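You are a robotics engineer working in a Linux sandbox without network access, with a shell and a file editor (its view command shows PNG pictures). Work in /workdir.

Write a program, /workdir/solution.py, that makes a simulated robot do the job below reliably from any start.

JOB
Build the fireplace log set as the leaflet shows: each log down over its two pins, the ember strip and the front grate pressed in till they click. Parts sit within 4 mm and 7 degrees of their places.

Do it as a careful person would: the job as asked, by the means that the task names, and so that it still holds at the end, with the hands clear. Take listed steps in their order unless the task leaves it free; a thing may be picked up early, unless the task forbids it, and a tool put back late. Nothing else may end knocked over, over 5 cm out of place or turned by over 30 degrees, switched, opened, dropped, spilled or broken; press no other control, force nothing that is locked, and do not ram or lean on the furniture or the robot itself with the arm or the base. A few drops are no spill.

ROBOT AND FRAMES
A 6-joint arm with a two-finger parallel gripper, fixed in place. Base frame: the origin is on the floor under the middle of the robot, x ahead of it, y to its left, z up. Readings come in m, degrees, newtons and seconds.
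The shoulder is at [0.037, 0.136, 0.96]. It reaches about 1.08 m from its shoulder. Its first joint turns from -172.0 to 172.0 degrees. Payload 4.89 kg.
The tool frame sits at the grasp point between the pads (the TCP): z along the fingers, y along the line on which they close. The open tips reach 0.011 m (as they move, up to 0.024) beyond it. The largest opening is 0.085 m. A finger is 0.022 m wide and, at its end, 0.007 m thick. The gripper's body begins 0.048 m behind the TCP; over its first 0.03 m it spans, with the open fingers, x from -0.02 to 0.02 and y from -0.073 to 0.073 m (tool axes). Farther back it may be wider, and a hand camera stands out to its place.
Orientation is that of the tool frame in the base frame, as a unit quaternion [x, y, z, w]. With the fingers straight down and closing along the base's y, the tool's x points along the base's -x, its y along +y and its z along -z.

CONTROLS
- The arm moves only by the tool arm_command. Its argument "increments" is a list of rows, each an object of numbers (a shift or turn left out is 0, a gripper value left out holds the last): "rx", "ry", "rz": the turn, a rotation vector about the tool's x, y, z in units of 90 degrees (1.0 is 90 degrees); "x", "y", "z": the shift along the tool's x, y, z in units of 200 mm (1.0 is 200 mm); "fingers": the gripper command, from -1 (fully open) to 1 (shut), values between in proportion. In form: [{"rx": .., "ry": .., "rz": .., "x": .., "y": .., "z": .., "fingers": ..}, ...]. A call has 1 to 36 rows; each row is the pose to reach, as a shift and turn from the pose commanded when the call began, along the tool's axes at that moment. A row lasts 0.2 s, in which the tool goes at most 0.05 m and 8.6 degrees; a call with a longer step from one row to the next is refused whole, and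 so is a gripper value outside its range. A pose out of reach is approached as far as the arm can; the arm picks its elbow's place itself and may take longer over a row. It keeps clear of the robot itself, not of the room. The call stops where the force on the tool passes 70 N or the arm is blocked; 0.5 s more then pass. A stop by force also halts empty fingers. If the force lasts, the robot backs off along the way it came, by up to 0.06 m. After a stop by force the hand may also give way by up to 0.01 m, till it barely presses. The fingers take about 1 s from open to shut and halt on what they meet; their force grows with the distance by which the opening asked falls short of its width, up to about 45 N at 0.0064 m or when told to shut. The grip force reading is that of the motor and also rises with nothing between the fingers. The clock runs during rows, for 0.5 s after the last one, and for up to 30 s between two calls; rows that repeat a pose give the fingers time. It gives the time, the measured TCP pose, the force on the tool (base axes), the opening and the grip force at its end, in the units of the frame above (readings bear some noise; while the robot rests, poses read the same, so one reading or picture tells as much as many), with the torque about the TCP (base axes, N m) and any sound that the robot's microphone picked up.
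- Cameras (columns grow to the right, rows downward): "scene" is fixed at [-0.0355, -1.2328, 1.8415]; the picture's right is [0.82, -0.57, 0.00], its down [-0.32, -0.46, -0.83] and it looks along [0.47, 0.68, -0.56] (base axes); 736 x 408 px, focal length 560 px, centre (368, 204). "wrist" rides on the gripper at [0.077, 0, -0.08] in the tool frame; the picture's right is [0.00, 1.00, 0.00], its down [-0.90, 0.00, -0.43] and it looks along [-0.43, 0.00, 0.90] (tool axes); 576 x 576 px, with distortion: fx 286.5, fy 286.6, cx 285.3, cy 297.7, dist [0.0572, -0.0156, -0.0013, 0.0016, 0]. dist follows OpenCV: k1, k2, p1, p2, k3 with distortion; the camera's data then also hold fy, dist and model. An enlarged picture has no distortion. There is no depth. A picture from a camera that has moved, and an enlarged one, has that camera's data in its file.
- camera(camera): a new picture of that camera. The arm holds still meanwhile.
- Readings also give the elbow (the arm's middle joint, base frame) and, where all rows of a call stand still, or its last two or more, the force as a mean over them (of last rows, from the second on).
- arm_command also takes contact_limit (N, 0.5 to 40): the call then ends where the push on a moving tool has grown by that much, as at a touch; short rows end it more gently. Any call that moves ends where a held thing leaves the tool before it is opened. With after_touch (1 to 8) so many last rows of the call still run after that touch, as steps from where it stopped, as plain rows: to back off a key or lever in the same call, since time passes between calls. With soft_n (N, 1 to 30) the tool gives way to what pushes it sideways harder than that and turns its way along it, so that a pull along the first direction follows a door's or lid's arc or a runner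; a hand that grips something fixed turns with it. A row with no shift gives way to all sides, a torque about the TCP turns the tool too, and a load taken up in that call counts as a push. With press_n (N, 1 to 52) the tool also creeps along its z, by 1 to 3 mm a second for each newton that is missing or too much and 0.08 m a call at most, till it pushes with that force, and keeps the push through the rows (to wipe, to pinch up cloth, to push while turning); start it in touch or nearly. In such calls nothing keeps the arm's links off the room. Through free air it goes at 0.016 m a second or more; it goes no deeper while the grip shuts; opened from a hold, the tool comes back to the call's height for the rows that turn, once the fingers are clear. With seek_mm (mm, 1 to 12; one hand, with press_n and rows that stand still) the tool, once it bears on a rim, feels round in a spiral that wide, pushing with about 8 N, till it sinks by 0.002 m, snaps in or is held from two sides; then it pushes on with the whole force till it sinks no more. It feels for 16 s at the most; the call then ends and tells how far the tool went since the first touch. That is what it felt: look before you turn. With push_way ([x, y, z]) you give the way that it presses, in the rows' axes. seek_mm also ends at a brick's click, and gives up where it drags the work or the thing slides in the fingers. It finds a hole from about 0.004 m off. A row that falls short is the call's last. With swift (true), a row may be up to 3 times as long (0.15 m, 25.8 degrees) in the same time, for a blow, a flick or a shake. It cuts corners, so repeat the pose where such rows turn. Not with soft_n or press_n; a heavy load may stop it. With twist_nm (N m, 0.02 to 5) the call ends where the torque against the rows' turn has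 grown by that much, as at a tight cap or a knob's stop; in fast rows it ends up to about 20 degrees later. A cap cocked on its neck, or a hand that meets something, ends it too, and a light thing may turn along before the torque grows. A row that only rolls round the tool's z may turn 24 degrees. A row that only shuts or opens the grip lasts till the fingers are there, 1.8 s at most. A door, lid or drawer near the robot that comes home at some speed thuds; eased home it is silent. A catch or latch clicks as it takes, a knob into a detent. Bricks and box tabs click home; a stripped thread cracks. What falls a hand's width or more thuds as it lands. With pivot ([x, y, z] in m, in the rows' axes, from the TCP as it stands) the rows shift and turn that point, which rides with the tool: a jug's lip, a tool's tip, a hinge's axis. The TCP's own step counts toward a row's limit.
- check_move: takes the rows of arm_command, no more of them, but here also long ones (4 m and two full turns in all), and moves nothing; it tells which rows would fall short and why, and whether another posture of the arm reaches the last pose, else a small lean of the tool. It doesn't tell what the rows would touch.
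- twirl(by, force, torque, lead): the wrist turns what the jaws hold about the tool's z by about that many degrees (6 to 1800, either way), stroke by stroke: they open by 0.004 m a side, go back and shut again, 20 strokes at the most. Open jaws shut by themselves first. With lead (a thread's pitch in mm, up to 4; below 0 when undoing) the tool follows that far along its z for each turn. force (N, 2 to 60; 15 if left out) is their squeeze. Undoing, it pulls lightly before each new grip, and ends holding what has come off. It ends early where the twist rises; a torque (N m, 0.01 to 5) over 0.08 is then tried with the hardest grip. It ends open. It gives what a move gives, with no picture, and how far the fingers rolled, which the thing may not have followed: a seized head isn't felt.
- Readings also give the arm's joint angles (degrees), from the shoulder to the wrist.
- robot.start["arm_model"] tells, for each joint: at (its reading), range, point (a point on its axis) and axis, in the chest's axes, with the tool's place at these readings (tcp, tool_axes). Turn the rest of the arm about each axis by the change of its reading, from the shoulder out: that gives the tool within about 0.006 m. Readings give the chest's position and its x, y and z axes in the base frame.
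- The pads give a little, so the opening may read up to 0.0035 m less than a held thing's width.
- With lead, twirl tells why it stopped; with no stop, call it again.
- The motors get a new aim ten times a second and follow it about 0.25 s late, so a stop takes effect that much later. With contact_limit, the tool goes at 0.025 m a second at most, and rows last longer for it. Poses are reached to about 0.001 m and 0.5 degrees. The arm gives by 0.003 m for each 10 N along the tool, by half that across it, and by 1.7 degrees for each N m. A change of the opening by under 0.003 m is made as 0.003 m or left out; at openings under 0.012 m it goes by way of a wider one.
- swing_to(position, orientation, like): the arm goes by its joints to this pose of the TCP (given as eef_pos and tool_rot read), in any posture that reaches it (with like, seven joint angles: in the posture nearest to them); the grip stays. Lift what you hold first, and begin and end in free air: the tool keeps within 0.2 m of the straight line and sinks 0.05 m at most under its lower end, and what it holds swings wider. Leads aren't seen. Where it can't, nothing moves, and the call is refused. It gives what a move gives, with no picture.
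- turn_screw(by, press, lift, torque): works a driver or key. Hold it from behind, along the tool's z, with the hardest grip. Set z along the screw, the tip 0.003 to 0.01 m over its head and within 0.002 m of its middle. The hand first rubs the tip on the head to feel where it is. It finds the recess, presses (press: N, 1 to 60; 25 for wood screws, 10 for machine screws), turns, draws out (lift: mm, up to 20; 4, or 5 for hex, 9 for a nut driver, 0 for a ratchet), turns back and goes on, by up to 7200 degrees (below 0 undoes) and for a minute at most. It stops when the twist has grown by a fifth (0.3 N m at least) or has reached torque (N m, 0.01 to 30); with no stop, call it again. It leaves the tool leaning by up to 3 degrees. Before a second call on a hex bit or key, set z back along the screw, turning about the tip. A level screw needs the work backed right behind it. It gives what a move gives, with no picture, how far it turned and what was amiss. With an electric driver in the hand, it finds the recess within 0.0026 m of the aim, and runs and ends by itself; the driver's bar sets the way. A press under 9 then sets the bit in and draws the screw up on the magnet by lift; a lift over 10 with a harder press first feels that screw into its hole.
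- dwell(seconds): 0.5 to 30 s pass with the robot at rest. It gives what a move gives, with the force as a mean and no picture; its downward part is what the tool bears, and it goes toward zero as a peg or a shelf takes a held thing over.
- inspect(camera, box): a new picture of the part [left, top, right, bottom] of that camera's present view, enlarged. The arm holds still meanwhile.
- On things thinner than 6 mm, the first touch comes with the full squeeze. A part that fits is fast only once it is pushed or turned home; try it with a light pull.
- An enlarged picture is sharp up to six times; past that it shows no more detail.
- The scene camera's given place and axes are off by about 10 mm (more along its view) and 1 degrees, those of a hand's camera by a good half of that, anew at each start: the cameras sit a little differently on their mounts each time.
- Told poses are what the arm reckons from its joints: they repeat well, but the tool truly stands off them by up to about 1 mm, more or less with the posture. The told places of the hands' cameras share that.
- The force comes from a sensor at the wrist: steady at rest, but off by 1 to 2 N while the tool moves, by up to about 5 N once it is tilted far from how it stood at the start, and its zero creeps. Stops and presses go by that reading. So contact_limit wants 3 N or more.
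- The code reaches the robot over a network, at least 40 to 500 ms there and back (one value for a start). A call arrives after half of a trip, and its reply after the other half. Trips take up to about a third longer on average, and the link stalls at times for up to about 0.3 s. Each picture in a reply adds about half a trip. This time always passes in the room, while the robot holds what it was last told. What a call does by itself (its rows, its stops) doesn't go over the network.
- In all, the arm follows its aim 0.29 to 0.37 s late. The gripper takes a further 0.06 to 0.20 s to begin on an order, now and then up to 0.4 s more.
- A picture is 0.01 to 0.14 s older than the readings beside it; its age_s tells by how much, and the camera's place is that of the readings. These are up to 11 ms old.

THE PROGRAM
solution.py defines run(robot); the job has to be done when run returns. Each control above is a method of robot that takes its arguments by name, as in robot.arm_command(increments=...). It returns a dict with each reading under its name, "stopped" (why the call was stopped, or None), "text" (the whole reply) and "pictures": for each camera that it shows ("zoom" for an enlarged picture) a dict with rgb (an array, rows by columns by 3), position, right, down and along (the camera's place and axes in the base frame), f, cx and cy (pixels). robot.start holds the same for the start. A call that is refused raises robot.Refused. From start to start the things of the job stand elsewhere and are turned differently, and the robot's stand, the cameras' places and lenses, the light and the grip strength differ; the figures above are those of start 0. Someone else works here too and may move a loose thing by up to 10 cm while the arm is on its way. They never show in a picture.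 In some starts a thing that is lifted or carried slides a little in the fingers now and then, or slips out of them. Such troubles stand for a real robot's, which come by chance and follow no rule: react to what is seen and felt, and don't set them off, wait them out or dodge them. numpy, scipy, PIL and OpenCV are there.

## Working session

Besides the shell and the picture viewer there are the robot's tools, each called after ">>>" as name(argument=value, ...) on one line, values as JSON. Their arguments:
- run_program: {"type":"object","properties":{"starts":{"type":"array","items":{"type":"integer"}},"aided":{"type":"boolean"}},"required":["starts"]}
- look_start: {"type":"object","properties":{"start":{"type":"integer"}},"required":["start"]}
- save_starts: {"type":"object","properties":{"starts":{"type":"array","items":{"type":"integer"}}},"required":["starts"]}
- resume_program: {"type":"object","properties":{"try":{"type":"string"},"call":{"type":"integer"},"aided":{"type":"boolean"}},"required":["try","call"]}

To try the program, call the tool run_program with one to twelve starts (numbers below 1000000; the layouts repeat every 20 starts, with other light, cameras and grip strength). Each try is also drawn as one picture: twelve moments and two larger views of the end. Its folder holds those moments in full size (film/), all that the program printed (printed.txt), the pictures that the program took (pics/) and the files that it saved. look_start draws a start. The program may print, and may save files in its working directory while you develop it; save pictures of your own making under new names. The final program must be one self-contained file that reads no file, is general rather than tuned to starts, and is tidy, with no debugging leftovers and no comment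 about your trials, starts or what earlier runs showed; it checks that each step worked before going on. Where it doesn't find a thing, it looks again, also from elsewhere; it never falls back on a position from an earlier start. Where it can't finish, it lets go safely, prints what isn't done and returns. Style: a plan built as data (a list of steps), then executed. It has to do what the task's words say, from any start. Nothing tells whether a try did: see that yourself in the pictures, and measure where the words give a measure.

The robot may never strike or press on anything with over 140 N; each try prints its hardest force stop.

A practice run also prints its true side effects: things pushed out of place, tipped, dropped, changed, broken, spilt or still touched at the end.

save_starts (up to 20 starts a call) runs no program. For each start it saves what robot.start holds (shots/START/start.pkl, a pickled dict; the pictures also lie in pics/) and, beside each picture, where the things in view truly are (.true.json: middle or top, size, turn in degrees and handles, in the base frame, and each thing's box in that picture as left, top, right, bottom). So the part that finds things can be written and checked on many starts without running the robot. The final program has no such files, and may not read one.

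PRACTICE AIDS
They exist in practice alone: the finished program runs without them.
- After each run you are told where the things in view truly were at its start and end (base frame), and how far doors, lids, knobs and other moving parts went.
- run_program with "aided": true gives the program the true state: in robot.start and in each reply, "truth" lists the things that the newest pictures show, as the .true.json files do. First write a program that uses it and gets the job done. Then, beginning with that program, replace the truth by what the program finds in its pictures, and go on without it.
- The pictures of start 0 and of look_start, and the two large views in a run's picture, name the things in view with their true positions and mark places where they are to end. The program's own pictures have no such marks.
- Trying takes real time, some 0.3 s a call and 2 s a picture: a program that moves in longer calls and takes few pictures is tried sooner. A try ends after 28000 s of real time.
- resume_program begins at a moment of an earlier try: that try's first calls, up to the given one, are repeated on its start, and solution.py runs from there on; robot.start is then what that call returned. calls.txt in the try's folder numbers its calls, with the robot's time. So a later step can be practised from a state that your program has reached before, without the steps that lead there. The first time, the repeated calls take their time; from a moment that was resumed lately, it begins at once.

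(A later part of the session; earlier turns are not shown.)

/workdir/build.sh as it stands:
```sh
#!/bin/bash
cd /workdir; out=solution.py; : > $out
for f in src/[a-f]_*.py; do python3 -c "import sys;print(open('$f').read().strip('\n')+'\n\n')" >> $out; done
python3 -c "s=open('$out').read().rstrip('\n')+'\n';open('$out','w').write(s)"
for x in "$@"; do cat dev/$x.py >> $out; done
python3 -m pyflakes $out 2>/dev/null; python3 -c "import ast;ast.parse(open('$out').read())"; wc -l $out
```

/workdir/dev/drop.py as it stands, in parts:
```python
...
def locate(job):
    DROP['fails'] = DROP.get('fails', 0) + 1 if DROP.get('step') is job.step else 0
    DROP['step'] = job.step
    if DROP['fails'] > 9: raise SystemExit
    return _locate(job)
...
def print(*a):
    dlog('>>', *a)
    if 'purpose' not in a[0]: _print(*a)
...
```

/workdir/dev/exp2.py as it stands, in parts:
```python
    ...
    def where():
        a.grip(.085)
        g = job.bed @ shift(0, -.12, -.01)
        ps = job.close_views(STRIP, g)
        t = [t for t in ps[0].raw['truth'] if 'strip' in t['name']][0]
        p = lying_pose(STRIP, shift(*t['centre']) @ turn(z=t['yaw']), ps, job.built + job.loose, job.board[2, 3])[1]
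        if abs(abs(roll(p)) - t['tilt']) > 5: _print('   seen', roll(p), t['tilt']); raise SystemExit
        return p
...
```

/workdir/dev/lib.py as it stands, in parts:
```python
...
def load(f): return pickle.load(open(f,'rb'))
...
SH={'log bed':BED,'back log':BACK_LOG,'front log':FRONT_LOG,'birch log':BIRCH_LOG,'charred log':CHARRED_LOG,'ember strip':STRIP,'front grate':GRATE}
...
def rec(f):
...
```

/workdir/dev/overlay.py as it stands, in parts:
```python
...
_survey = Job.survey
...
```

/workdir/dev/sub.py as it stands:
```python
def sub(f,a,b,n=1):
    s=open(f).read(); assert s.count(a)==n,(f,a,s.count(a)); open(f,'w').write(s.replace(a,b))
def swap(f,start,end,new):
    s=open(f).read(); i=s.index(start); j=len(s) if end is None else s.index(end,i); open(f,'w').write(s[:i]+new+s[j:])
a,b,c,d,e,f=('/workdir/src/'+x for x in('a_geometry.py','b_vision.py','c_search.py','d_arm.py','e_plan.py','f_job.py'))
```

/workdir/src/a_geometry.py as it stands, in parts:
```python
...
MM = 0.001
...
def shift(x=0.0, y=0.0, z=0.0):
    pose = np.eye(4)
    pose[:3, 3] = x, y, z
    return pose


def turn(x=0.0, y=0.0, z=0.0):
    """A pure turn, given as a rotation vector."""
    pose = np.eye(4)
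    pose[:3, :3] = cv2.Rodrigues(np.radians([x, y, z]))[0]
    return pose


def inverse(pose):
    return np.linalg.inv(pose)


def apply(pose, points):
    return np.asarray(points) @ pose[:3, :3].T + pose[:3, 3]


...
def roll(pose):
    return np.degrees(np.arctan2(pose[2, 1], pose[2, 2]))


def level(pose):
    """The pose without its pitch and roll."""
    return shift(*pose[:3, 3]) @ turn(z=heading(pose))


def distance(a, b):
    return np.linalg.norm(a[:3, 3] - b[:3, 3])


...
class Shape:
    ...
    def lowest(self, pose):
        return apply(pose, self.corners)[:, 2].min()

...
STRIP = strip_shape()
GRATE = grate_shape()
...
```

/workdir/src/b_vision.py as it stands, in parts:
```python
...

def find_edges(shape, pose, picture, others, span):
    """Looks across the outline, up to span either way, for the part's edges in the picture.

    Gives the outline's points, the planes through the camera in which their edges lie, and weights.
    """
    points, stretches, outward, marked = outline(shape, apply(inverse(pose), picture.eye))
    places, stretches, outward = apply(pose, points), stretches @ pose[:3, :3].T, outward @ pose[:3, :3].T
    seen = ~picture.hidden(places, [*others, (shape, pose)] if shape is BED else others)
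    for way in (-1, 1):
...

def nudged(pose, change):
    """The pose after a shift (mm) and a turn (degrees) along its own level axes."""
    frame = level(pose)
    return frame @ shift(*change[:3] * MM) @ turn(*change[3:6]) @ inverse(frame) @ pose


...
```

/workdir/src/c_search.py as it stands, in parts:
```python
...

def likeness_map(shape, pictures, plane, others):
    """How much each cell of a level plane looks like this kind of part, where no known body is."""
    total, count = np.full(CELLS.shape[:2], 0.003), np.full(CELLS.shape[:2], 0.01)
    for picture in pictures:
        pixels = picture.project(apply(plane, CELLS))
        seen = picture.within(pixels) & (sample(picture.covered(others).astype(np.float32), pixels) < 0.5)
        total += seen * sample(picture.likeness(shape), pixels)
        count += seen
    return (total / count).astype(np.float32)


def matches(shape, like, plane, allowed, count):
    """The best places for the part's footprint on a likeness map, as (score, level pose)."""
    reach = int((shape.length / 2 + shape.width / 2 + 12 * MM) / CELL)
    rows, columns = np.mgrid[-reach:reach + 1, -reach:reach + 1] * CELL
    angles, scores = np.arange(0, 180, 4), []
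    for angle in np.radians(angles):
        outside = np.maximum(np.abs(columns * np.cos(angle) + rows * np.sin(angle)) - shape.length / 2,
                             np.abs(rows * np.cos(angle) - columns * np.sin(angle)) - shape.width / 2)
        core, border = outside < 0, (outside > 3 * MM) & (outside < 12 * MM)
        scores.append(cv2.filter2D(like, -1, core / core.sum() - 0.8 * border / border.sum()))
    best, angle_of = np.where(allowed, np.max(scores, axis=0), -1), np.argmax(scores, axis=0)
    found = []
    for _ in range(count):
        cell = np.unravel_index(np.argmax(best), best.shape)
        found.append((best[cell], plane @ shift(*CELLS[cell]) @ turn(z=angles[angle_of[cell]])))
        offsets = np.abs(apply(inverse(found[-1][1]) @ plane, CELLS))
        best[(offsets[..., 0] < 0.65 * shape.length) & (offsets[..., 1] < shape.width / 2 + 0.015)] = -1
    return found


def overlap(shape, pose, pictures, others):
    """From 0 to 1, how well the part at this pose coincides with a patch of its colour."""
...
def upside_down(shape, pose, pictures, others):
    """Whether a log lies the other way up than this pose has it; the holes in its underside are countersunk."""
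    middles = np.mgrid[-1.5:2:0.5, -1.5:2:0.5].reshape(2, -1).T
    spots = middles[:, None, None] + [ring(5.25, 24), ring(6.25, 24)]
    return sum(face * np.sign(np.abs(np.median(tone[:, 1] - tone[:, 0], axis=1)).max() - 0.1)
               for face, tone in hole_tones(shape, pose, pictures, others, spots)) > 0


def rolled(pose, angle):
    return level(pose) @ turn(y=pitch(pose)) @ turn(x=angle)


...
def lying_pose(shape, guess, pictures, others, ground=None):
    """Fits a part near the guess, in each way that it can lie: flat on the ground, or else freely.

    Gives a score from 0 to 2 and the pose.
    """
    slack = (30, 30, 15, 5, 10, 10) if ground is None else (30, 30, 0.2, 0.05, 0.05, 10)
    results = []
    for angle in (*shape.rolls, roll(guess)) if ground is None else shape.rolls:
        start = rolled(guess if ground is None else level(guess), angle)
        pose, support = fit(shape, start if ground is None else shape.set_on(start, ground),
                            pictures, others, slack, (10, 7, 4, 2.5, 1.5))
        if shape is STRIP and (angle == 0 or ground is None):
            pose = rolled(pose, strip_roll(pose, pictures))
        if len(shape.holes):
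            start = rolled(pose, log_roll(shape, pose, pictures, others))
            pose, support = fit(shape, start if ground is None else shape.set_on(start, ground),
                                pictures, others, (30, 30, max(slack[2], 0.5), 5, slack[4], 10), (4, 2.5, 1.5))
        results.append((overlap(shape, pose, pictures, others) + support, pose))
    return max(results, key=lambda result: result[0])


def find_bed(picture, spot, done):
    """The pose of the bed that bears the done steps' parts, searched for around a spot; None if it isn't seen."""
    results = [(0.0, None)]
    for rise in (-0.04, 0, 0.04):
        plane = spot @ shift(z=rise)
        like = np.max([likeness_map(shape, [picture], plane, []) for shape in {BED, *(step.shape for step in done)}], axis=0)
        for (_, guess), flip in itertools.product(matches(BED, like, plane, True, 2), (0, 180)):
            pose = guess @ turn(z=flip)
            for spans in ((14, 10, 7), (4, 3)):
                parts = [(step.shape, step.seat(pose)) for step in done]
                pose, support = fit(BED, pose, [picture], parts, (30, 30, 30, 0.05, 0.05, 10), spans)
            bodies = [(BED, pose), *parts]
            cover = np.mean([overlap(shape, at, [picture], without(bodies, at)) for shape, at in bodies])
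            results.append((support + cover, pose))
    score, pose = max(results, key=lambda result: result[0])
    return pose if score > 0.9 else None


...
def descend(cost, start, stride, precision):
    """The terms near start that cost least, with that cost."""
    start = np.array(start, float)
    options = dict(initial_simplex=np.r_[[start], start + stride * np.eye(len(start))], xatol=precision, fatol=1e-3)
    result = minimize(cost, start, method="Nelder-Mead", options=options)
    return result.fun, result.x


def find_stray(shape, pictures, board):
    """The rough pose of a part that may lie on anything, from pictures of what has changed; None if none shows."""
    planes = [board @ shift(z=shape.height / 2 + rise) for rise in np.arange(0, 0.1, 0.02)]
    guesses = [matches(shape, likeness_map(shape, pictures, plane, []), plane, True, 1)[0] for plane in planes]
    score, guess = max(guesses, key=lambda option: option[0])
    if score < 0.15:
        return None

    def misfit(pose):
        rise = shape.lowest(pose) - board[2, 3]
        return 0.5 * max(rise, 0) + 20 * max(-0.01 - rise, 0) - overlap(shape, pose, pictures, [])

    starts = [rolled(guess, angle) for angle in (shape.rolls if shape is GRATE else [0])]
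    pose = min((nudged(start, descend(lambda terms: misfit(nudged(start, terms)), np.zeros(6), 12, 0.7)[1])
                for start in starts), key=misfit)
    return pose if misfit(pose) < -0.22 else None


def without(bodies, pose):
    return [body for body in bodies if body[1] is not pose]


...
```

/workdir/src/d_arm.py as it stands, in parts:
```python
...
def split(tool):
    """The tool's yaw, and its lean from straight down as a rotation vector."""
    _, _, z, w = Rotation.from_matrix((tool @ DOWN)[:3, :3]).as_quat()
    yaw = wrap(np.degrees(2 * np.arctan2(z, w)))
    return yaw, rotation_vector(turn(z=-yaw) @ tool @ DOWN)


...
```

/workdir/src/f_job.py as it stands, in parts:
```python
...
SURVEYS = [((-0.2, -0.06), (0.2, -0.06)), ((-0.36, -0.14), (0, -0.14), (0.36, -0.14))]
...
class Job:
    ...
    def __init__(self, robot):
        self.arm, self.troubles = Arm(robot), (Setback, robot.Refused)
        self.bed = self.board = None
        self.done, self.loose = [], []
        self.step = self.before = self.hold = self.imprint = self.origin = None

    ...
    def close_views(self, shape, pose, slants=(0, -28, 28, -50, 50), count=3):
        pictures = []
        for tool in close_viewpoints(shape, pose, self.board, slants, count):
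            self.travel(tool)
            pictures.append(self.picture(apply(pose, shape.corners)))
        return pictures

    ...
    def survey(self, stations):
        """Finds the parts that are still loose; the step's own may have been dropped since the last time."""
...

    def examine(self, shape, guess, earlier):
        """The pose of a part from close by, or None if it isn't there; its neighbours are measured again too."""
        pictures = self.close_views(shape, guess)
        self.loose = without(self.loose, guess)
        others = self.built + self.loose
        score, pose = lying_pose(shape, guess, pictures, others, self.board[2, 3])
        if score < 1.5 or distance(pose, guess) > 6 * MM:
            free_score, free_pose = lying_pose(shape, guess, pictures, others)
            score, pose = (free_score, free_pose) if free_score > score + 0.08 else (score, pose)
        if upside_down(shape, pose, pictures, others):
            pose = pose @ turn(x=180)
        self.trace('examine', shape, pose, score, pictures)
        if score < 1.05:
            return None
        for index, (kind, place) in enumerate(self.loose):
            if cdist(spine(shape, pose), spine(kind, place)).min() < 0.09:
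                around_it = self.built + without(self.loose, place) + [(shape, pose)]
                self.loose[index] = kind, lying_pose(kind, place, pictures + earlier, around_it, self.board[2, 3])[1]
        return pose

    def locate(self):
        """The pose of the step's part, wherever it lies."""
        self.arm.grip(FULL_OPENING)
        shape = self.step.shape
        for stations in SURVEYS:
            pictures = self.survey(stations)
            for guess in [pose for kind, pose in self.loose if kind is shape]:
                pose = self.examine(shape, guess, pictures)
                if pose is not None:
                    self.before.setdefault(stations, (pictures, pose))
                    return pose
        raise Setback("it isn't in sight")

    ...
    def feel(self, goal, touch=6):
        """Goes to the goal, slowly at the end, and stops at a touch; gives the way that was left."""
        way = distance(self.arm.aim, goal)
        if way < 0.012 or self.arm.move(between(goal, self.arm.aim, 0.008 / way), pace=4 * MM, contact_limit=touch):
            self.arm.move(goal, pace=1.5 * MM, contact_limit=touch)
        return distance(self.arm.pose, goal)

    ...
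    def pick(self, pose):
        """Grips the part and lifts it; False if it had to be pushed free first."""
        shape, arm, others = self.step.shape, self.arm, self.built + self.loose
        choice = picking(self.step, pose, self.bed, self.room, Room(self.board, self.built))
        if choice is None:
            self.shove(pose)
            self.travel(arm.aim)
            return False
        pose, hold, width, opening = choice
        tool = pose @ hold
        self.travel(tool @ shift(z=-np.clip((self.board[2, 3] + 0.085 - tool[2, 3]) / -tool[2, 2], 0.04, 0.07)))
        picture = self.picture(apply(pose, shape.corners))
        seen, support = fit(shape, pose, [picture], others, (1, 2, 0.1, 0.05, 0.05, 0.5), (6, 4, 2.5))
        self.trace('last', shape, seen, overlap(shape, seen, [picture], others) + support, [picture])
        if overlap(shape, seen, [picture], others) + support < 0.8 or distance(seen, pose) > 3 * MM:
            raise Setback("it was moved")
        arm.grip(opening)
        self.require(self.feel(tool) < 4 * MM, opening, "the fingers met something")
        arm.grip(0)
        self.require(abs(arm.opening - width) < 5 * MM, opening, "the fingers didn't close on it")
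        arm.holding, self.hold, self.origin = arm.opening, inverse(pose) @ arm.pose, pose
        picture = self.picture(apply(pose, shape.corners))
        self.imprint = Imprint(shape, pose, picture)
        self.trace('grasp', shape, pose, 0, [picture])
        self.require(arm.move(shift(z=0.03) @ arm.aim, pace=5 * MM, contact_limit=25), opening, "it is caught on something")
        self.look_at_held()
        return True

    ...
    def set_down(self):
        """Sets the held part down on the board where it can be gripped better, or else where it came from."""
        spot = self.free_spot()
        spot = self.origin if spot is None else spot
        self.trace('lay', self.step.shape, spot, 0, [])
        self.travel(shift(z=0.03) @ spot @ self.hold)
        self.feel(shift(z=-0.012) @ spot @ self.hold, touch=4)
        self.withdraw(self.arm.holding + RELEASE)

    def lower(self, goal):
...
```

View /workdir/pics/m.png

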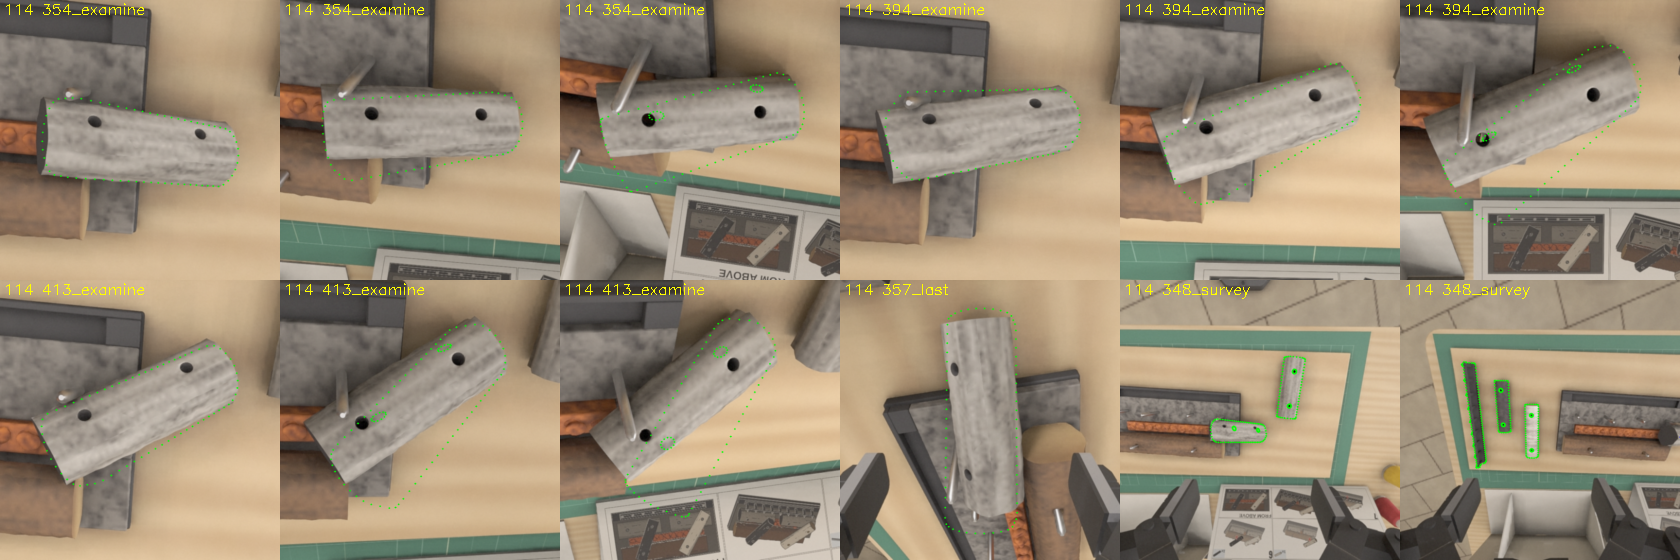

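```bash
cd /workdir/dev; python3 - <<'E'
from sub import *
swap(c,"def find_stray(","def without(",'''def coinciding(shape, guess, pictures, others, board):
    """The pose near the guess at which the part covers a patch of its colour best, and how well, from 0 to 1."""
    def misfit(pose):
        rise = shape.lowest(pose) - board[2, 3]
        return 0.5 * max(rise, 0) + 20 * max(-0.01 - rise, 0) - overlap(shape, pose, pictures, others)

    least, change = descend(lambda terms: misfit(nudged(guess, terms)), np.zeros(6), 12, 0.7)
    return -least, nudged(guess, change)


def find_stray(shape, pictures, board):
    """The rough pose of a part that may lie on anything, from pictures of what has changed; None if none shows."""
    planes = [board @ shift(z=shape.height / 2 + rise) for rise in np.arange(0, 0.1, 0.02)]
    score, guess = best(matches(shape, likeness_map(shape, pictures, plane, []), plane, True, 1)[0] for plane in planes)
    if score < 0.15:
        return None
    score, pose = best(coinciding(shape, rolled(guess, angle), pictures, [], board)
                       for angle in (shape.rolls if shape is GRATE else [0]))
    return pose if score > 0.22 else None


''')
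sub(c,"def likeness_map(",'''def best(results):
    """The one with the highest score among (score, ...) results."""
    return max(results, key=lambda result: result[0])


def likeness_map(''')
sub(c,"    return max(results, key=lambda result: result[0])\n\n\ndef find_bed","    return best(results)\n\n\ndef find_bed")
sub(c,"    score, pose = max(results, key=lambda result: result[0])\n","    score, pose = best(results)\n")
sub(c,"""    best, angle_of = np.where(allowed, np.max(scores, axis=0), -1), np.argmax(scores, axis=0)""","""    merit, angle_of = np.where(allowed, np.max(scores, axis=0), -1), np.argmax(scores, axis=0)""")
sub(c,"np.argmax(best), best.shape","np.argmax(merit), merit.shape")
sub(c,"found.append((best[cell],","found.append((merit[cell],")
sub(c,"        best[(offsets","        merit[(offsets")
s=open(b).read(); i=s.index('def find_edges'); j=s.index('def nudged'); s=s[:i]+s[i:j].replace('best','chosen')+s[j:]; open(b,'w').write(s)
E
cat > t27.py <<'E'
from lib import *
import re
for f in sorted(glob.glob('../runs/028_start*/*_examine.pkl')+glob.glob('../runs/030_start*/*_examine.pkl')+glob.glob('../runs/023_start64/*_examine.pkl')):
    d=load(f)
    ts=[t for t in d['pictures'][-1]['truth'] or [] if t['name']==d['name']]
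    if not ts: continue
    t=min(ts,key=lambda t: np.linalg.norm(np.array(t['centre'])-d['pose'][:3,3]))
    if np.linalg.norm(np.array(t['centre'])-d['pose'][:3,3])>.04: continue
    sh=SH[d['name']]
    if t['centre'][2]<0.75+{STRIP:.017,GRATE:.029}.get(sh,sh.width/2+.003): continue
    key=(f.split('/')[2],d['name'],tuple(np.round(t['centre'],2)))
    if key in globals().setdefault('seen',set()): continue
    seen.add(key)
    n=int(f.split('/')[-1][:3]); sv=[g for g in sorted(glob.glob(f.rsplit('/',1)[0]+'/*_survey.pkl')) if int(g.split('/')[-1][:3])<n][-1]
    guess=min((p for k,p in load(sv)['loose'] if k==d['name']),key=lambda p:distance(p,d['pose']))
    d=rec(f); o=d['built']+d['loose']; board=level(d['bed'])@shift(z=-.02)
    def err(p): return np.round((apply(p,(sh.corners.min(0)+sh.corners.max(0))/2)-t['centre'])/MM).astype(int)
    def tilt(p): return round(np.degrees(np.arccos(p[2,2])))
    s0,p0=lying_pose(sh,guess,d['P'],o); t0=time.time()
    s,g=coinciding(sh,guess,d['P'],o,board); t1=time.time()-t0; s1,p1=lying_pose(sh,g,d['P'],o)
    print(f[8:-12],d['name'][:7],t['tilt'],'| old',round(s0,2),err(p0),tilt(p0),'| region',err(g),round(t1),'s | new',round(s1,2),err(p1),tilt(p1),flush=True)
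E
timeout 560 python3 t27.py
```

```text
028_start101/058 ember s 131 | old 1.95 [-3  1  2] 43 | region [-1  3 -4] 1 s | new 1.94 [-3  1  2] 43
028_start108/058 ember s 54 | old 1.8 [ 0  0 -1] 55 | region [-3  0 -3] 1 s | new 1.79 [ 0  0 -1] 55
028_start110/486 charred 0 | old 1.89 [0 0 0] 0 | region [ 0  0 -1] 1 s | new 1.89 [0 0 0] 0
028_start114/058 ember s 0 | old 1.94 [1 0 0] 1 | region [ 1 -1 -2] 1 s | new 1.94 [1 0 0] 1
028_start116/397 birch l 0 | old 1.51 [0 0 0] 1 | region [ 1  0 -1] 1 s | new 1.51 [0 0 0] 1
028_start117/058 ember s 55 | old 1.64 [-4 -2  1] 40 | region [-3 -1 -1] 2 s | new 1.79 [-4  0 -3] 21
028_start117/204 back lo 0 | old 1.66 [ 0  0 -1] 0 | region [ 1  1 -2] 1 s | new 1.67 [ 0  0 -1] 0
028_start117/390 birch l 0 | old 1.49 [ 1  0 -1] 0 | region [ 1  1 -2] 1 s | new 1.49 [ 1  0 -1] 0
030_start101/622 birch l 0 | old 1.55 [0 1 0] 0 | region [ 0  1 -1] 1 s | new 1.55 [0 1 0] 0
030_start101/705 charred 0 | old 1.83 [ 0  1 -1] 0 | region [-2  1 -1] 1 s | new 1.84 [ 0  1 -1] 1
030_start108/058 ember s 0 | old 1.9 [0 0 0] 3 | region [ 0 -1 -1] 1 s | new 1.9 [0 0 0] 3
030_start108/082 ember s 0 | old 1.86 [0 0 0] 3 | region [ 0  0 -1] 1 s | new 1.87 [0 0 0] 3
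030_start110/058 ember s 90 | old 1.41 [ 2 -3  8] 32 | region [3 0 2] 2 s | new 1.77 [0 0 0] 88
030_start110/291 front l 123 | old 1.11 [-3  2 18] 78 | region [1 2 0] 3 s | new 1.6 [0 0 1] 55
030_start111/352 birch l 0 | old 1.58 [-1  0 -1] 0 | region [ 0  0 -1] 1 s | new 1.58 [-1  0 -1] 0
030_start114/354 front l 49 | old 1.28 [ 0  8 11] 79 | region [ 2  1 -1] 2 s | new 1.65 [0 1 0] 49
030_start114/394 front l 48 | old 1.15 [-4  9 15] 68 | region [ 2  1 -1] 1 s | new 1.57 [0 0 0] 47
030_start114/413 front l 41 | old 1.05 [-3  9 22] 91 | region [ 3  2 -2] 2 s | new 1.52 [1 0 0] 41
030_start117/058 ember s 55 | old 1.77 [-3 -2  0] 39 | region [-3 -1 -3] 1 s | new 1.78 [-3 -2  0] 39
030_start117/199 back lo 31 | old 1.25 [ 0 -1  2] 88 | region [ 2 -1 -2] 2 s | new 1.6 [ 1  0 -1] 30
```

```bash
cd /workdir/dev; python3 - <<'E'
from sub import *
sub(f,"""            free_score, free_pose = lying_pose(shape, guess, pictures, others)
""","""            free_score, free_pose = lying_pose(shape, coinciding(shape, guess, pictures, others, self.board)[1], pictures, others)
""")
sub(f,"""        if upside_down(shape, pose, pictures, others):
            pose = pose @ turn(x=180)
""","""        if len(shape.holes) and self.inverted(pose, pictures, others):
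            pose = pose @ turn(x=180)
""")
sub(f,"""    def examine(self, shape, guess, earlier):
        \"\"\"The pose of a part from close by, or None if it isn't there; its neighbours are measured again too.\"\"\"
        pictures = self.close_views(shape, guess)
""","""    def inverted(self, pose, pictures, others):
        \"\"\"Whether the step's log lies the other way up than fitted; on its side, it lies about as it was set down.\"\"\"
        if self.laid is not None and abs(roll(pose)) > 20 and distance(pose, self.laid) < 0.05:
            return pose[:3, 2] @ self.laid[:3, 2] < 0
        return upside_down(self.step.shape, pose, pictures, others)

    def examine(self, guess, earlier):
        \"\"\"The pose of the step's part from close by, or None if it isn't there; neighbours are measured again too.\"\"\"
        shape = self.step.shape
        pictures = self.close_views(shape, guess)
""")
sub(f,"""        shape = self.step.shape
        for stations in SURVEYS:
            pictures = self.survey(stations)
            for guess in [pose for kind, pose in self.loose if kind is shape]:
                pose = self.examine(shape, guess, pictures)
""","""        for stations in SURVEYS:
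            pictures = self.survey(stations)
            for guess in [pose for kind, pose in self.loose if kind is self.step.shape]:
                pose = self.examine(guess, pictures)
""")
sub(f,"self.imprint = self.origin = None","self.imprint = self.origin = self.laid = None")
sub(f,"arm.holding, self.hold, self.origin = arm.opening, inverse(pose) @ arm.pose, pose","arm.holding, self.hold, self.origin, self.laid = arm.opening, inverse(pose) @ arm.pose, pose, None")
sub(f,"""        self.feel(shift(z=-0.012) @ spot @ self.hold, touch=4)
""","""        self.feel(shift(z=-0.012) @ spot @ self.hold, touch=4)
        self.laid = spot
""")
sub('/workdir/dev/drop.py',"> 9: raise","> 10: raise")
E
cd ..; ./build.sh overlay drop
```

```text
1653 solution.py
```

>>> run_program(starts=[109,110,114,116,117,120], aided=true)

```text
start 109: the program ran to its end; ended at 759 s after 344 calls; force stops 0; side effects: none; picture: runs/031_start109/film.png
truly, at the start (base frame, m): log bed middle [0.751, -0.063, 0.79], turned -92.0 degrees; back log middle [0.766, 0.31, 0.77], turned -178.0 degrees; front log middle [0.683, 0.204, 0.77], turned -2.0 degrees; front log middle [0.838, 0.19, 0.77], turned -2.0 degrees; birch log middle [0.775, -0.279, 0.764], turned -2.0 degrees; charred log middle [0.714, -0.347, 0.764], turned -2.0 degrees; ember strip middle [0.629, -0.06, 0.763], turned -92.0 degrees; front grate middle [0.742, -0.418, 0.776], turned -2.0 degrees
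truly, at the end (base frame, m): log bed middle [0.755, -0.063, 0.79], turned -91.0 degrees; back log middle [0.777, 0.008, 0.807], turned 86.0 degrees; front log middle [0.683, 0.204, 0.77], turned -1.0 degrees; front log middle [0.838, 0.19, 0.77], turned -1.0 degrees; birch log middle [0.776, -0.279, 0.764], turned -1.0 degrees; charred log middle [0.714, -0.347, 0.764], turned -1.0 degrees; ember strip middle [0.765, -0.063, 0.774], turned -91.0 degrees; front grate middle [0.742, -0.418, 0.776], turned -1.0 degrees; plywood board middle [0.751, -0.063, 0.746], turned -91.0 degrees; log set leaflet middle [1.061, 0.226, 0.873], turned -89.0 degrees; helicopter leaflet middle [1.089, -0.22, 0.873], turned 90.0 degrees
back log: the fingers didn't close on it
back log: the fingers didn't close on it
back log: the fingers didn't close on it
back log: the fingers didn't close on it
back log: the fingers didn't close on it
back log: the fingers didn't close on it
back log: the fingers didn't close on it
back log: the fingers didn't close on it
back log: the fingers didn't close on it
back log: the fingers didn't close on it
gave up

start 110: the program ran to its end; ended at 1313 s after 596 calls; force stops 0; side effects: none; picture: runs/031_start110/film.png
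truly, at the start (base frame, m): log bed middle [0.709, -0.124, 0.79], turned -89.0 degrees; back log middle [0.705, 0.226, 0.77], turned 1.0 degrees; front log middle [0.631, 0.14, 0.77], turned 1.0 degrees; front log middle [0.786, 0.132, 0.77], turned 1.0 degrees; birch log middle [0.741, -0.338, 0.764], turned 1.0 degrees; charred log middle [0.682, -0.409, 0.764], turned 1.0 degrees; ember strip middle [0.587, -0.125, 0.763], turned -89.0 degrees; front grate middle [0.712, -0.479, 0.776], turned 1.0 degrees; plywood board middle [0.709, -0.124, 0.746], turned -89.0 degrees
truly, at the end (base frame, m): log bed middle [0.709, -0.124, 0.79], turned -89.0 degrees; back log middle [0.757, -0.134, 0.79], turned -90.0 degrees; front log middle [0.685, -0.199, 0.79], turned -89.0 degrees; front log middle [0.684, -0.049, 0.79], turned -90.0 degrees; birch log middle [0.72, -0.041, 0.824], turned -37.0 degrees; charred log middle [0.68, -0.455, 0.764], turned 1.0 degrees; ember strip middle [0.719, -0.124, 0.774], turned 91.0 degrees; front grate middle [0.712, -0.479, 0.776], turned 1.0 degrees; plywood board middle [0.709, -0.124, 0.746], turned -89.0 degrees
back log: it slipped out of the fingers
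left front log: it was moved
right front log: it slipped out of the fingers
charred log: there is no way to grip it
charred log: there is no way to grip it
charred log: there is no way to grip it
charred log: there is no way to grip it
charred log: there is no way to grip it
charred log: there is no way to grip it
charred log: there is no way to grip it
charred log: there is no way to grip it
charred log: there is no way to grip it
charred log: there is no way to grip it
gave up

start 114: the program ran to its end; ended at 1234 s after 593 calls; force stops 0; side effects: none; picture: runs/031_start114/film.png
truly, at the start (base frame, m): log bed middle [0.82, -0.11, 0.79], turned -91.0 degrees; back log middle [0.826, 0.277, 0.77], turned 171.0 degrees; front log middle [0.751, 0.156, 0.77], turned -1.0 degrees; front log middle [0.905, 0.143, 0.77], turned -1.0 degrees; birch log middle [0.846, -0.326, 0.764], turned -1.0 degrees; charred log middle [0.785, -0.395, 0.764], turned -1.0 degrees; ember strip middle [0.699, -0.108, 0.763], turned -91.0 degrees; front grate middle [0.814, -0.465, 0.776], turned -1.0 degrees
truly, at the end (base frame, m): log bed middle [0.821, -0.11, 0.79], turned -91.0 degrees; back log middle [0.869, -0.121, 0.79], turned 88.0 degrees; front log middle [0.795, -0.185, 0.79], turned -91.0 degrees; front log middle [0.798, -0.036, 0.79], turned 90.0 degrees; birch log middle [0.835, -0.028, 0.824], turned -38.0 degrees; charred log middle [0.832, -0.168, 0.824], turned -27.0 degrees; ember strip middle [0.831, -0.111, 0.774], turned -91.0 degrees; front grate middle [0.758, -0.109, 0.787], turned -91.0 degrees
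The log set is built.

start 116: the program ran to its end; ended at 1347 s after 647 calls; force stops 0; side effects: none; picture: runs/031_start116/film.png
truly, at the start (base frame, m): log bed middle [0.772, -0.071, 0.79], turned -90.0 degrees; back log middle [0.764, 0.32, 0.77], turned -175.0 degrees; front log middle [0.695, 0.193, 0.77], turned 0.0 degrees; front log middle [0.85, 0.184, 0.77], turned 0.0 degrees; birch log middle [0.803, -0.286, 0.764], turned 0.0 degrees; charred log middle [0.757, -0.354, 0.764], turned -23.0 degrees; ember strip middle [0.65, -0.072, 0.763], turned -90.0 degrees; front grate middle [0.774, -0.426, 0.776], turned 0.0 degrees
truly, at the end (base frame, m): log bed middle [0.772, -0.071, 0.79], turned -90.0 degrees; back log middle [0.821, -0.081, 0.79], turned 90.0 degrees; front log middle [0.748, 0.004, 0.79], turned -88.0 degrees; front log middle [0.748, -0.147, 0.79], turned -90.0 degrees; birch log middle [0.783, 0.011, 0.824], turned -37.0 degrees; charred log middle [0.785, -0.129, 0.824], turned -26.0 degrees; ember strip middle [0.782, -0.071, 0.774], turned -90.0 degrees; front grate middle [0.709, -0.072, 0.787], turned -90.0 degrees; plywood board middle [0.772, -0.071, 0.746], turned -90.0 degrees
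birch log: the fingers didn't close on it
The log set is built.

start 117: the program ran to its end; ended at 1071 s after 530 calls; force stops 0; side effects: none; picture: runs/031_start117/film.png
truly, at the start (base frame, m): log bed middle [0.719, -0.065, 0.79], turned -86.0 degrees; back log middle [0.696, 0.284, 0.77], turned 4.0 degrees; front log middle [0.627, 0.194, 0.77], turned 4.0 degrees; front log middle [0.782, 0.195, 0.77], turned 4.0 degrees; birch log middle [0.763, -0.278, 0.764], turned 4.0 degrees; charred log middle [0.708, -0.351, 0.764], turned 4.0 degrees; ember strip middle [0.598, -0.073, 0.763], turned -86.0 degrees; front grate middle [0.743, -0.419, 0.776], turned 4.0 degrees; plywood board middle [0.719, -0.065, 0.746], turned -86.0 degrees
truly, at the end (base frame, m): log bed middle [0.72, -0.065, 0.79], turned -86.0 degrees; back log middle [0.769, -0.072, 0.79], turned -86.0 degrees; front log middle [0.592, -0.034, 0.771], turned 94.0 degrees; front log middle [0.691, 0.008, 0.79], turned -86.0 degrees; birch log middle [0.764, -0.278, 0.764], turned 4.0 degrees; charred log middle [0.708, -0.352, 0.764], turned 4.0 degrees; ember strip middle [0.729, -0.065, 0.774], turned -86.0 degrees; front grate middle [0.743, -0.419, 0.776], turned 4.0 degrees; plywood board middle [0.719, -0.065, 0.746], turned -86.0 degrees
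back log: it was moved
right front log: it was moved
right front log: it isn't in sight
right front log: it isn't in sight
right front log: it isn't in sight
right front log: it isn't in sight
right front log: it was moved
right front log: it was moved
right front log: it isn't in sight
right front log: it isn't in sight
gave up

start 120: the program ran to its end; ended at 1725 s after 869 calls; force stops 0; side effects: none; picture: runs/031_start120/film.png
truly, at the start (base frame, m): log bed middle [0.833, -0.056, 0.79], turned -88.0 degrees; back log middle [0.818, 0.293, 0.77], turned 2.0 degrees; front log middle [0.747, 0.205, 0.77], turned 2.0 degrees; front log middle [0.902, 0.202, 0.77], turned 2.0 degrees; birch log middle [0.872, -0.27, 0.764], turned 2.0 degrees; charred log middle [0.809, -0.321, 0.764], turned -175.0 degrees; ember strip middle [0.711, -0.062, 0.763], turned -88.0 degrees; front grate middle [0.848, -0.411, 0.776], turned 2.0 degrees; plywood board middle [0.833, -0.056, 0.746], turned -88.0 degrees
truly, at the end (base frame, m): log bed middle [0.833, -0.056, 0.79], turned -88.0 degrees; back log middle [0.882, -0.065, 0.79], turned -88.0 degrees; front log middle [0.812, -0.132, 0.79], turned 92.0 degrees; front log middle [0.805, 0.017, 0.79], turned -87.0 degrees; charred log middle [0.75, -0.223, 0.766], turned 100.0 degrees; ember strip middle [0.843, -0.056, 0.774], turned 92.0 degrees; front grate middle [0.848, -0.411, 0.776], turned 2.0 degrees; plywood board middle [0.833, -0.056, 0.746], turned -88.0 degrees; helicopter leaflet middle [1.139, -0.22, 0.873], turned 90.0 degrees
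back log: it slipped out of the fingers
left front log: it slipped out of the fingers
left front log: it slipped out of the fingers
left front log: it slipped out of the fingers
left front log: it was moved
charred log: it slipped out of the fingers
gave up
```

```bash
cd /workdir; f(){ grep -E "examine|lay |shove|>>|call|feel|last|seated" runs/031_start$1/dev.txt | grep -v snap | sed -E 's/ +/ /g' | cut -c1-160 | awk "/$2/{p=1} p" | head -$3; }; echo 109; f 109 "back log: dropped" 8; echo 110; f 110 "charred log: dropped" 4; echo 117; f 117 "right front log: dropped" 16; echo 120; f 120 "examine birch" 50
```

```text
109
>> back log: dropped on purpose
145 292s examine back log 1.66 [-72. 20.1 36.3] h-2.4 p-1.3 r-24.9 | err [ 0. -0.1 -1.3] -0.4 tilt 24
148 305s last back log 1.86 [-71.8 20.2 36.3] h-2.4 p-1.3 r-24.9 | err [ 0.1 -0.3 -1.3] -0.4 tilt 24
>> back log: the fingers didn't close on it
166 342s examine back log 1.67 [-71.8 20.2 36.2] h-2.5 p-1.3 r-24.8 | err [-0.9 -0.3 -1.4] 0.4 tilt 24
169 355s last back log 1.88 [-71.7 20.2 36.2] h-2.5 p-1.3 r-24.8 | err [-0.8 -0.4 -1.4] 0.5 tilt 24
>> back log: the fingers didn't close on it
187 391s examine back log 1.67 [-71.9 20. 36.1] h-2.6 p-1.3 r-24.9 | err [-1. -0.2 -1.4] 0.4 tilt 24
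110
>> charred log: dropped on purpose
487 1048s examine charred log 1.85 [330.5 -31.6 -6.8] h90.1 p0.0 r0.3 | err [ 0.3 -0.2 -0. ] -0.4 tilt 0
>> charred log: there is no way to grip it
499 1075s examine charred log 1.86 [330.6 -31.4 -6.5] h90.1 p0.0 r0.2 | err [ 0.6 -0.3 0.3] -0.4 tilt 0
117
>> right front log: dropped on purpose
314 617s examine front log 1.41 [ -57.6 -123. 0.1] h23.4 p-0.0 r177.6 | err [ 0.4 0. -0.9] 0.1 tilt 180
317 629s last front log 1.56 [ -57.3 -123.1 0.1] h23.1 p-0.0 r177.6 | err [ 0.3 -0.3 -0.9] -0.1 tilt 180
324 640s lay front log 0.00 [ -40. -120. 2.1] h-180.0 p0.0 r142.0 
329 feel 12.2 F [-0.8 0.6 0.7] tool [ -39.7 -130. 16.2] h-179.9 p-0.2 r-35.5 w 44.5
343 681s examine front log 1.16 [ -40.1 -125.6 2.2] h0.0 p-0.0 r-137.6 | err [-0.2 0.4 0.2] -0.2 tilt 133
346 692s last front log 0.52 [ -40.1 -125.1 2.2] h0.0 p-0.0 r-137.6 | err [0.4 0.5 0.2] -0.2 tilt 133
>> right front log: it was moved
361 717s examine front log 0.98 [ -40.1 -125.4 2.4] h0.0 p-0.0 r-136.8 | err [0. 0.5 0.4] -0.2 tilt 133
373 742s examine front log 0.92 [ -40.1 -125.3 2.3] h0.0 p-0.0 r-136.2 | err [0.2 0.4 0.3] -0.2 tilt 133
>> right front log: it isn't in sight
385 766s examine front log 1.04 [ -40.1 -125.2 2.3] h0.0 p-0.0 r-136.0 | err [0.2 0.5 0.3] -0.2 tilt 133
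397 792s examine front log 0.98 [ -40. -125.3 2.3] h0.0 p-0.0 r-136.3 | err [0.2 0.4 0.3] -0.2 tilt 133
>> right front log: it isn't in sight
409 815s examine front log 1.04 [ -40. -125.2 2.1] h0.0 p-0.0 r-135.5 | err [0.3 0.4 0.1] -0.2 tilt 133
421 841s examine front log 0.86 [ -40. -125.2 2.4] h0.0 p-0.0 r-135.9 | err [0.3 0.4 0.4] -0.2 tilt 133
120
499 1010s examine birch log 1.48 [214.6 30.4 -5.8] h90.0 p0.0 r0.0 | err [-0.3 -0.1 -0.1] 0.3 tilt 0
502 1019s last birch log 1.39 [214.6 30.4 -5.8] h90.0 p0.0 r0.0 | err [-0.3 -0.1 -0.1] 0.3 tilt 0
>> birch log: dropped on purpose
522 1054s examine birch log 1.55 [15.6 17.3 53.9] h68.0 p0.1 r0.4 | err [-0.3 0.2 -0.4] 0.4 tilt 0
524 1060s last birch log 1.55 [15.5 17.3 53.9] h68.0 p0.1 r0.4 | err [-0.3 0.3 -0.4] 0.4 tilt 0
531 1072s lay birch log 0.00 [ 2.7 -120.1 -6. ] h-0.1 p0.0 r0.0 
535 feel 13.5 F [-0.4 0.1 0.2] tool [ 2.3 -119.3 9.5] h0.0 p0.1 r-0.1 w 32.8
549 1107s examine birch log 1.51 [ 2.6 -120. -5.7] h-0.0 p0.0 r0.2 | err [-0. -0.6 -0. ] 0.4 tilt 0
552 1117s last birch log 1.50 [ 2.4 -119.5 -5.8] h-0.0 p0.0 r0.2 | err [ 0.4 -0.3 -0.1] 0.4 tilt 0
571 1152s seated birch log 0.85 [-82.9 11.1 54.1] h52.7 p0.0 r-0.2 | err [-0.2 -0.4 -0.3] 0.0 tilt 0
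582 1167s examine charred log 1.88 [264.8 -35. -6.4] h92.7 p0.0 r0.3 | err [-0.4 0.3 -0.7] 0.1 tilt 0
585 1172s last charred log 1.96 [264.8 -34.9 -6.4] h92.7 p0.0 r0.3 | err [-0.4 0.3 -0.7] 0.1 tilt 0
>> charred log: dropped on purpose
605 1206s examine charred log 1.25 [104.1 -17.3 36.3] h69.4 p-28.8 r90.2 | err [-18.4 6.6 -18. ] 0.7 tilt 0
607 1215s last charred log 1.23 [105. -17.7 36.3] h69.3 p-28.8 r90.3 | err [-18.8 5.7 -18. ] 0.7 tilt 0
614 1226s lay charred log 0.00 [ 142. -120. -4.7] h-0.1 p0.0 r62.0 
618 feel 30.7 F [-1.4 -0.8 -0.1] tool [ 160.4 -110.1 33.1] h-15.0 p26.4 r-31.9 w 30.8
632 1261s examine charred log 1.90 [ 142.8 -180.4 -16.2] h173.2 p-0.0 r-179.1 | err [-0.8 0.2 -1.5] -0.4 tilt 180
635 1273s last charred log 1.96 [ 143. -179.6 -16.2] h-6.6 p0.0 r179.1 | err [ 0. 0. -1.5] -0.2 tilt 180
642 1286s lay charred log 0.00 [ 162. -130. -4.5] h-0.1 p0.0 r152.0 
646 feel 12.0 F [ 0. -0.6 0.7] tool [ 161.9 -121.4 12.2] h-0.1 p-0.3 r-26.8 w 30.8
660 1319s examine charred log 1.92 [ 161.9 -136.9 -6.8] h-0.5 p0.0 r179.8 | err [-0.5 -0.2 -1.1] -0.1 tilt 180
663 1327s last charred log 1.95 [ 162.2 -136.1 -6.8] h-0.3 p0.0 r179.8 | err [ 0.2 -0.4 -1.1] 0.1 tilt 180
670 1339s lay charred log 0.00 [ 162. -130. -4.5] h-0.1 p0.0 r152.0 
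674 feel 12.0 F [-0.2 -0.3 0.9] tool [ 161.7 -120.6 12.2] h-0.1 p0.2 r-28.1 w 30.8
688 1372s examine charred log 1.92 [ 161.9 -136.6 -7.1] h-0.1 p0.0 r-179.9 | err [-0.2 -0.1 -1.4] 0.3 tilt 180
691 1380s last charred log 1.95 [ 162.2 -135.9 -7.1] h0.0 p0.0 r-179.9 | err [ 0.5 -0.4 -1.4] 0.4 tilt 180
698 1393s lay charred log 0.00 [ 162. -120. -4.6] h-0.1 p0.0 r-154.0 
702 feel 11.8 F [-0.8 0.7 0.7] tool [ 161.9 -127.9 11.7] h-0.2 p-0.1 r25.7 w 31.2
716 1426s examine charred log 1.81 [ 161.9 -113.8 -6.9] h-0.0 p0.0 r-177.7 | err [ 0.6 -0.1 -1.2] 0.3 tilt 180
719 1435s last charred log 1.95 [ 161.9 -113.8 -6.9] h0.1 p0.0 r-177.7 | err [ 0.6 -0.2 -1.2] 0.5 tilt 180
726 1447s lay charred log 0.00 [ 162. -120. -4.5] h-0.1 p0.0 r-150.0 
730 feel 11.6 F [-1. 0. 0.8] tool [ 168.9 -129. 11.7] h-0.1 p-0.1 r27.8 w 30.8
744 1480s examine charred log 1.80 [ 161.9 -113.7 -6.9] h-0.0 p0.0 r-177.9 | err [-0.4 -0.2 -1.2] 0.3 tilt 180
747 1489s last charred log 1.95 [ 162. -113.2 -6.9] h0.1 p0.0 r-177.9 | err [ 0.2 -0.3 -1.2] 0.5 tilt 180
754 1502s lay charred log 0.00 [ 162. -120. -4.5] h-0.1 p0.0 r-150.0 
758 feel 11.8 F [-1. 0.7 0.7] tool [ 168.9 -128.2 11.9] h-0.1 p-0.0 r27.7 w 30.8
772 1535s examine charred log 1.81 [ 161.3 -115.5 -7. ] h-0.4 p0.0 r-177.8 | err [-0.2 -0.6 -1.3] -0.1 tilt 180
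775 1543s last charred log 1.96 [ 161.4 -115.1 -7. ] h-0.3 p0.0 r-177.8 | err [ 0.2 -0.7 -1.3] 0.1 tilt 180
782 1556s lay charred log 0.00 [ 162. -120. -4.5] h-0.1 p0.0 r-152.0 
786 feel 11.4 F [-0.8 0.1 0.5] tool [ 162.2 -127.6 11.5] h-0.3 p0.2 r25.7 w 31.2
800 1589s examine charred log 1.80 [ 162.1 -113.6 -6.9] h-0.3 p0.0 r-177.9 | err [-0.2 -0.3 -1.2] 0.1 tilt 180
803 1598s last charred log 1.95 [ 162.3 -113.3 -6.9] h-0.1 p0.0 r-177.9 | err [ 0. -0.5 -1.2] 0.3 tilt 180
810 1610s lay charred log 0.00 [ 162. -120. -4.5] h-0.1 p0.0 r-152.0 
814 feel 11.9 F [ 0. -0.3 0.6] tool [ 168.7 -128.2 12.2] h-0.1 p0.3 r25.8 w 30.8
828 1644s examine charred log 1.80 [ 162.1 -114.6 -6.9] h-0.4 p0.0 r-177.6 | err [-0.2 -0.4 -1.2] 0.0 tilt 180
831 1652s last charred log 1.95 [ 162.1 -114.4 -6.9] h-0.2 p0.0 r-177.6 | err [-0.1 -0.4 -1.2] 0.2 tilt 180
838 1664s lay charred log 0.00 [ 162. -120. -4.5] h-0.1 p0.0 r-150.0 
842 feel 11.7 F [-1. 0.1 0.3] tool [ 161.7 -128.7 12.3] h-0.2 p0.1 r27.8 w 31.2
856 1698s examine charred log 1.79 [ 161.7 -113.1 -6.8] h-0.1 p0.0 r-178.0 | err [ 0.3 0.1 -1.1] 0.3 tilt 180
```

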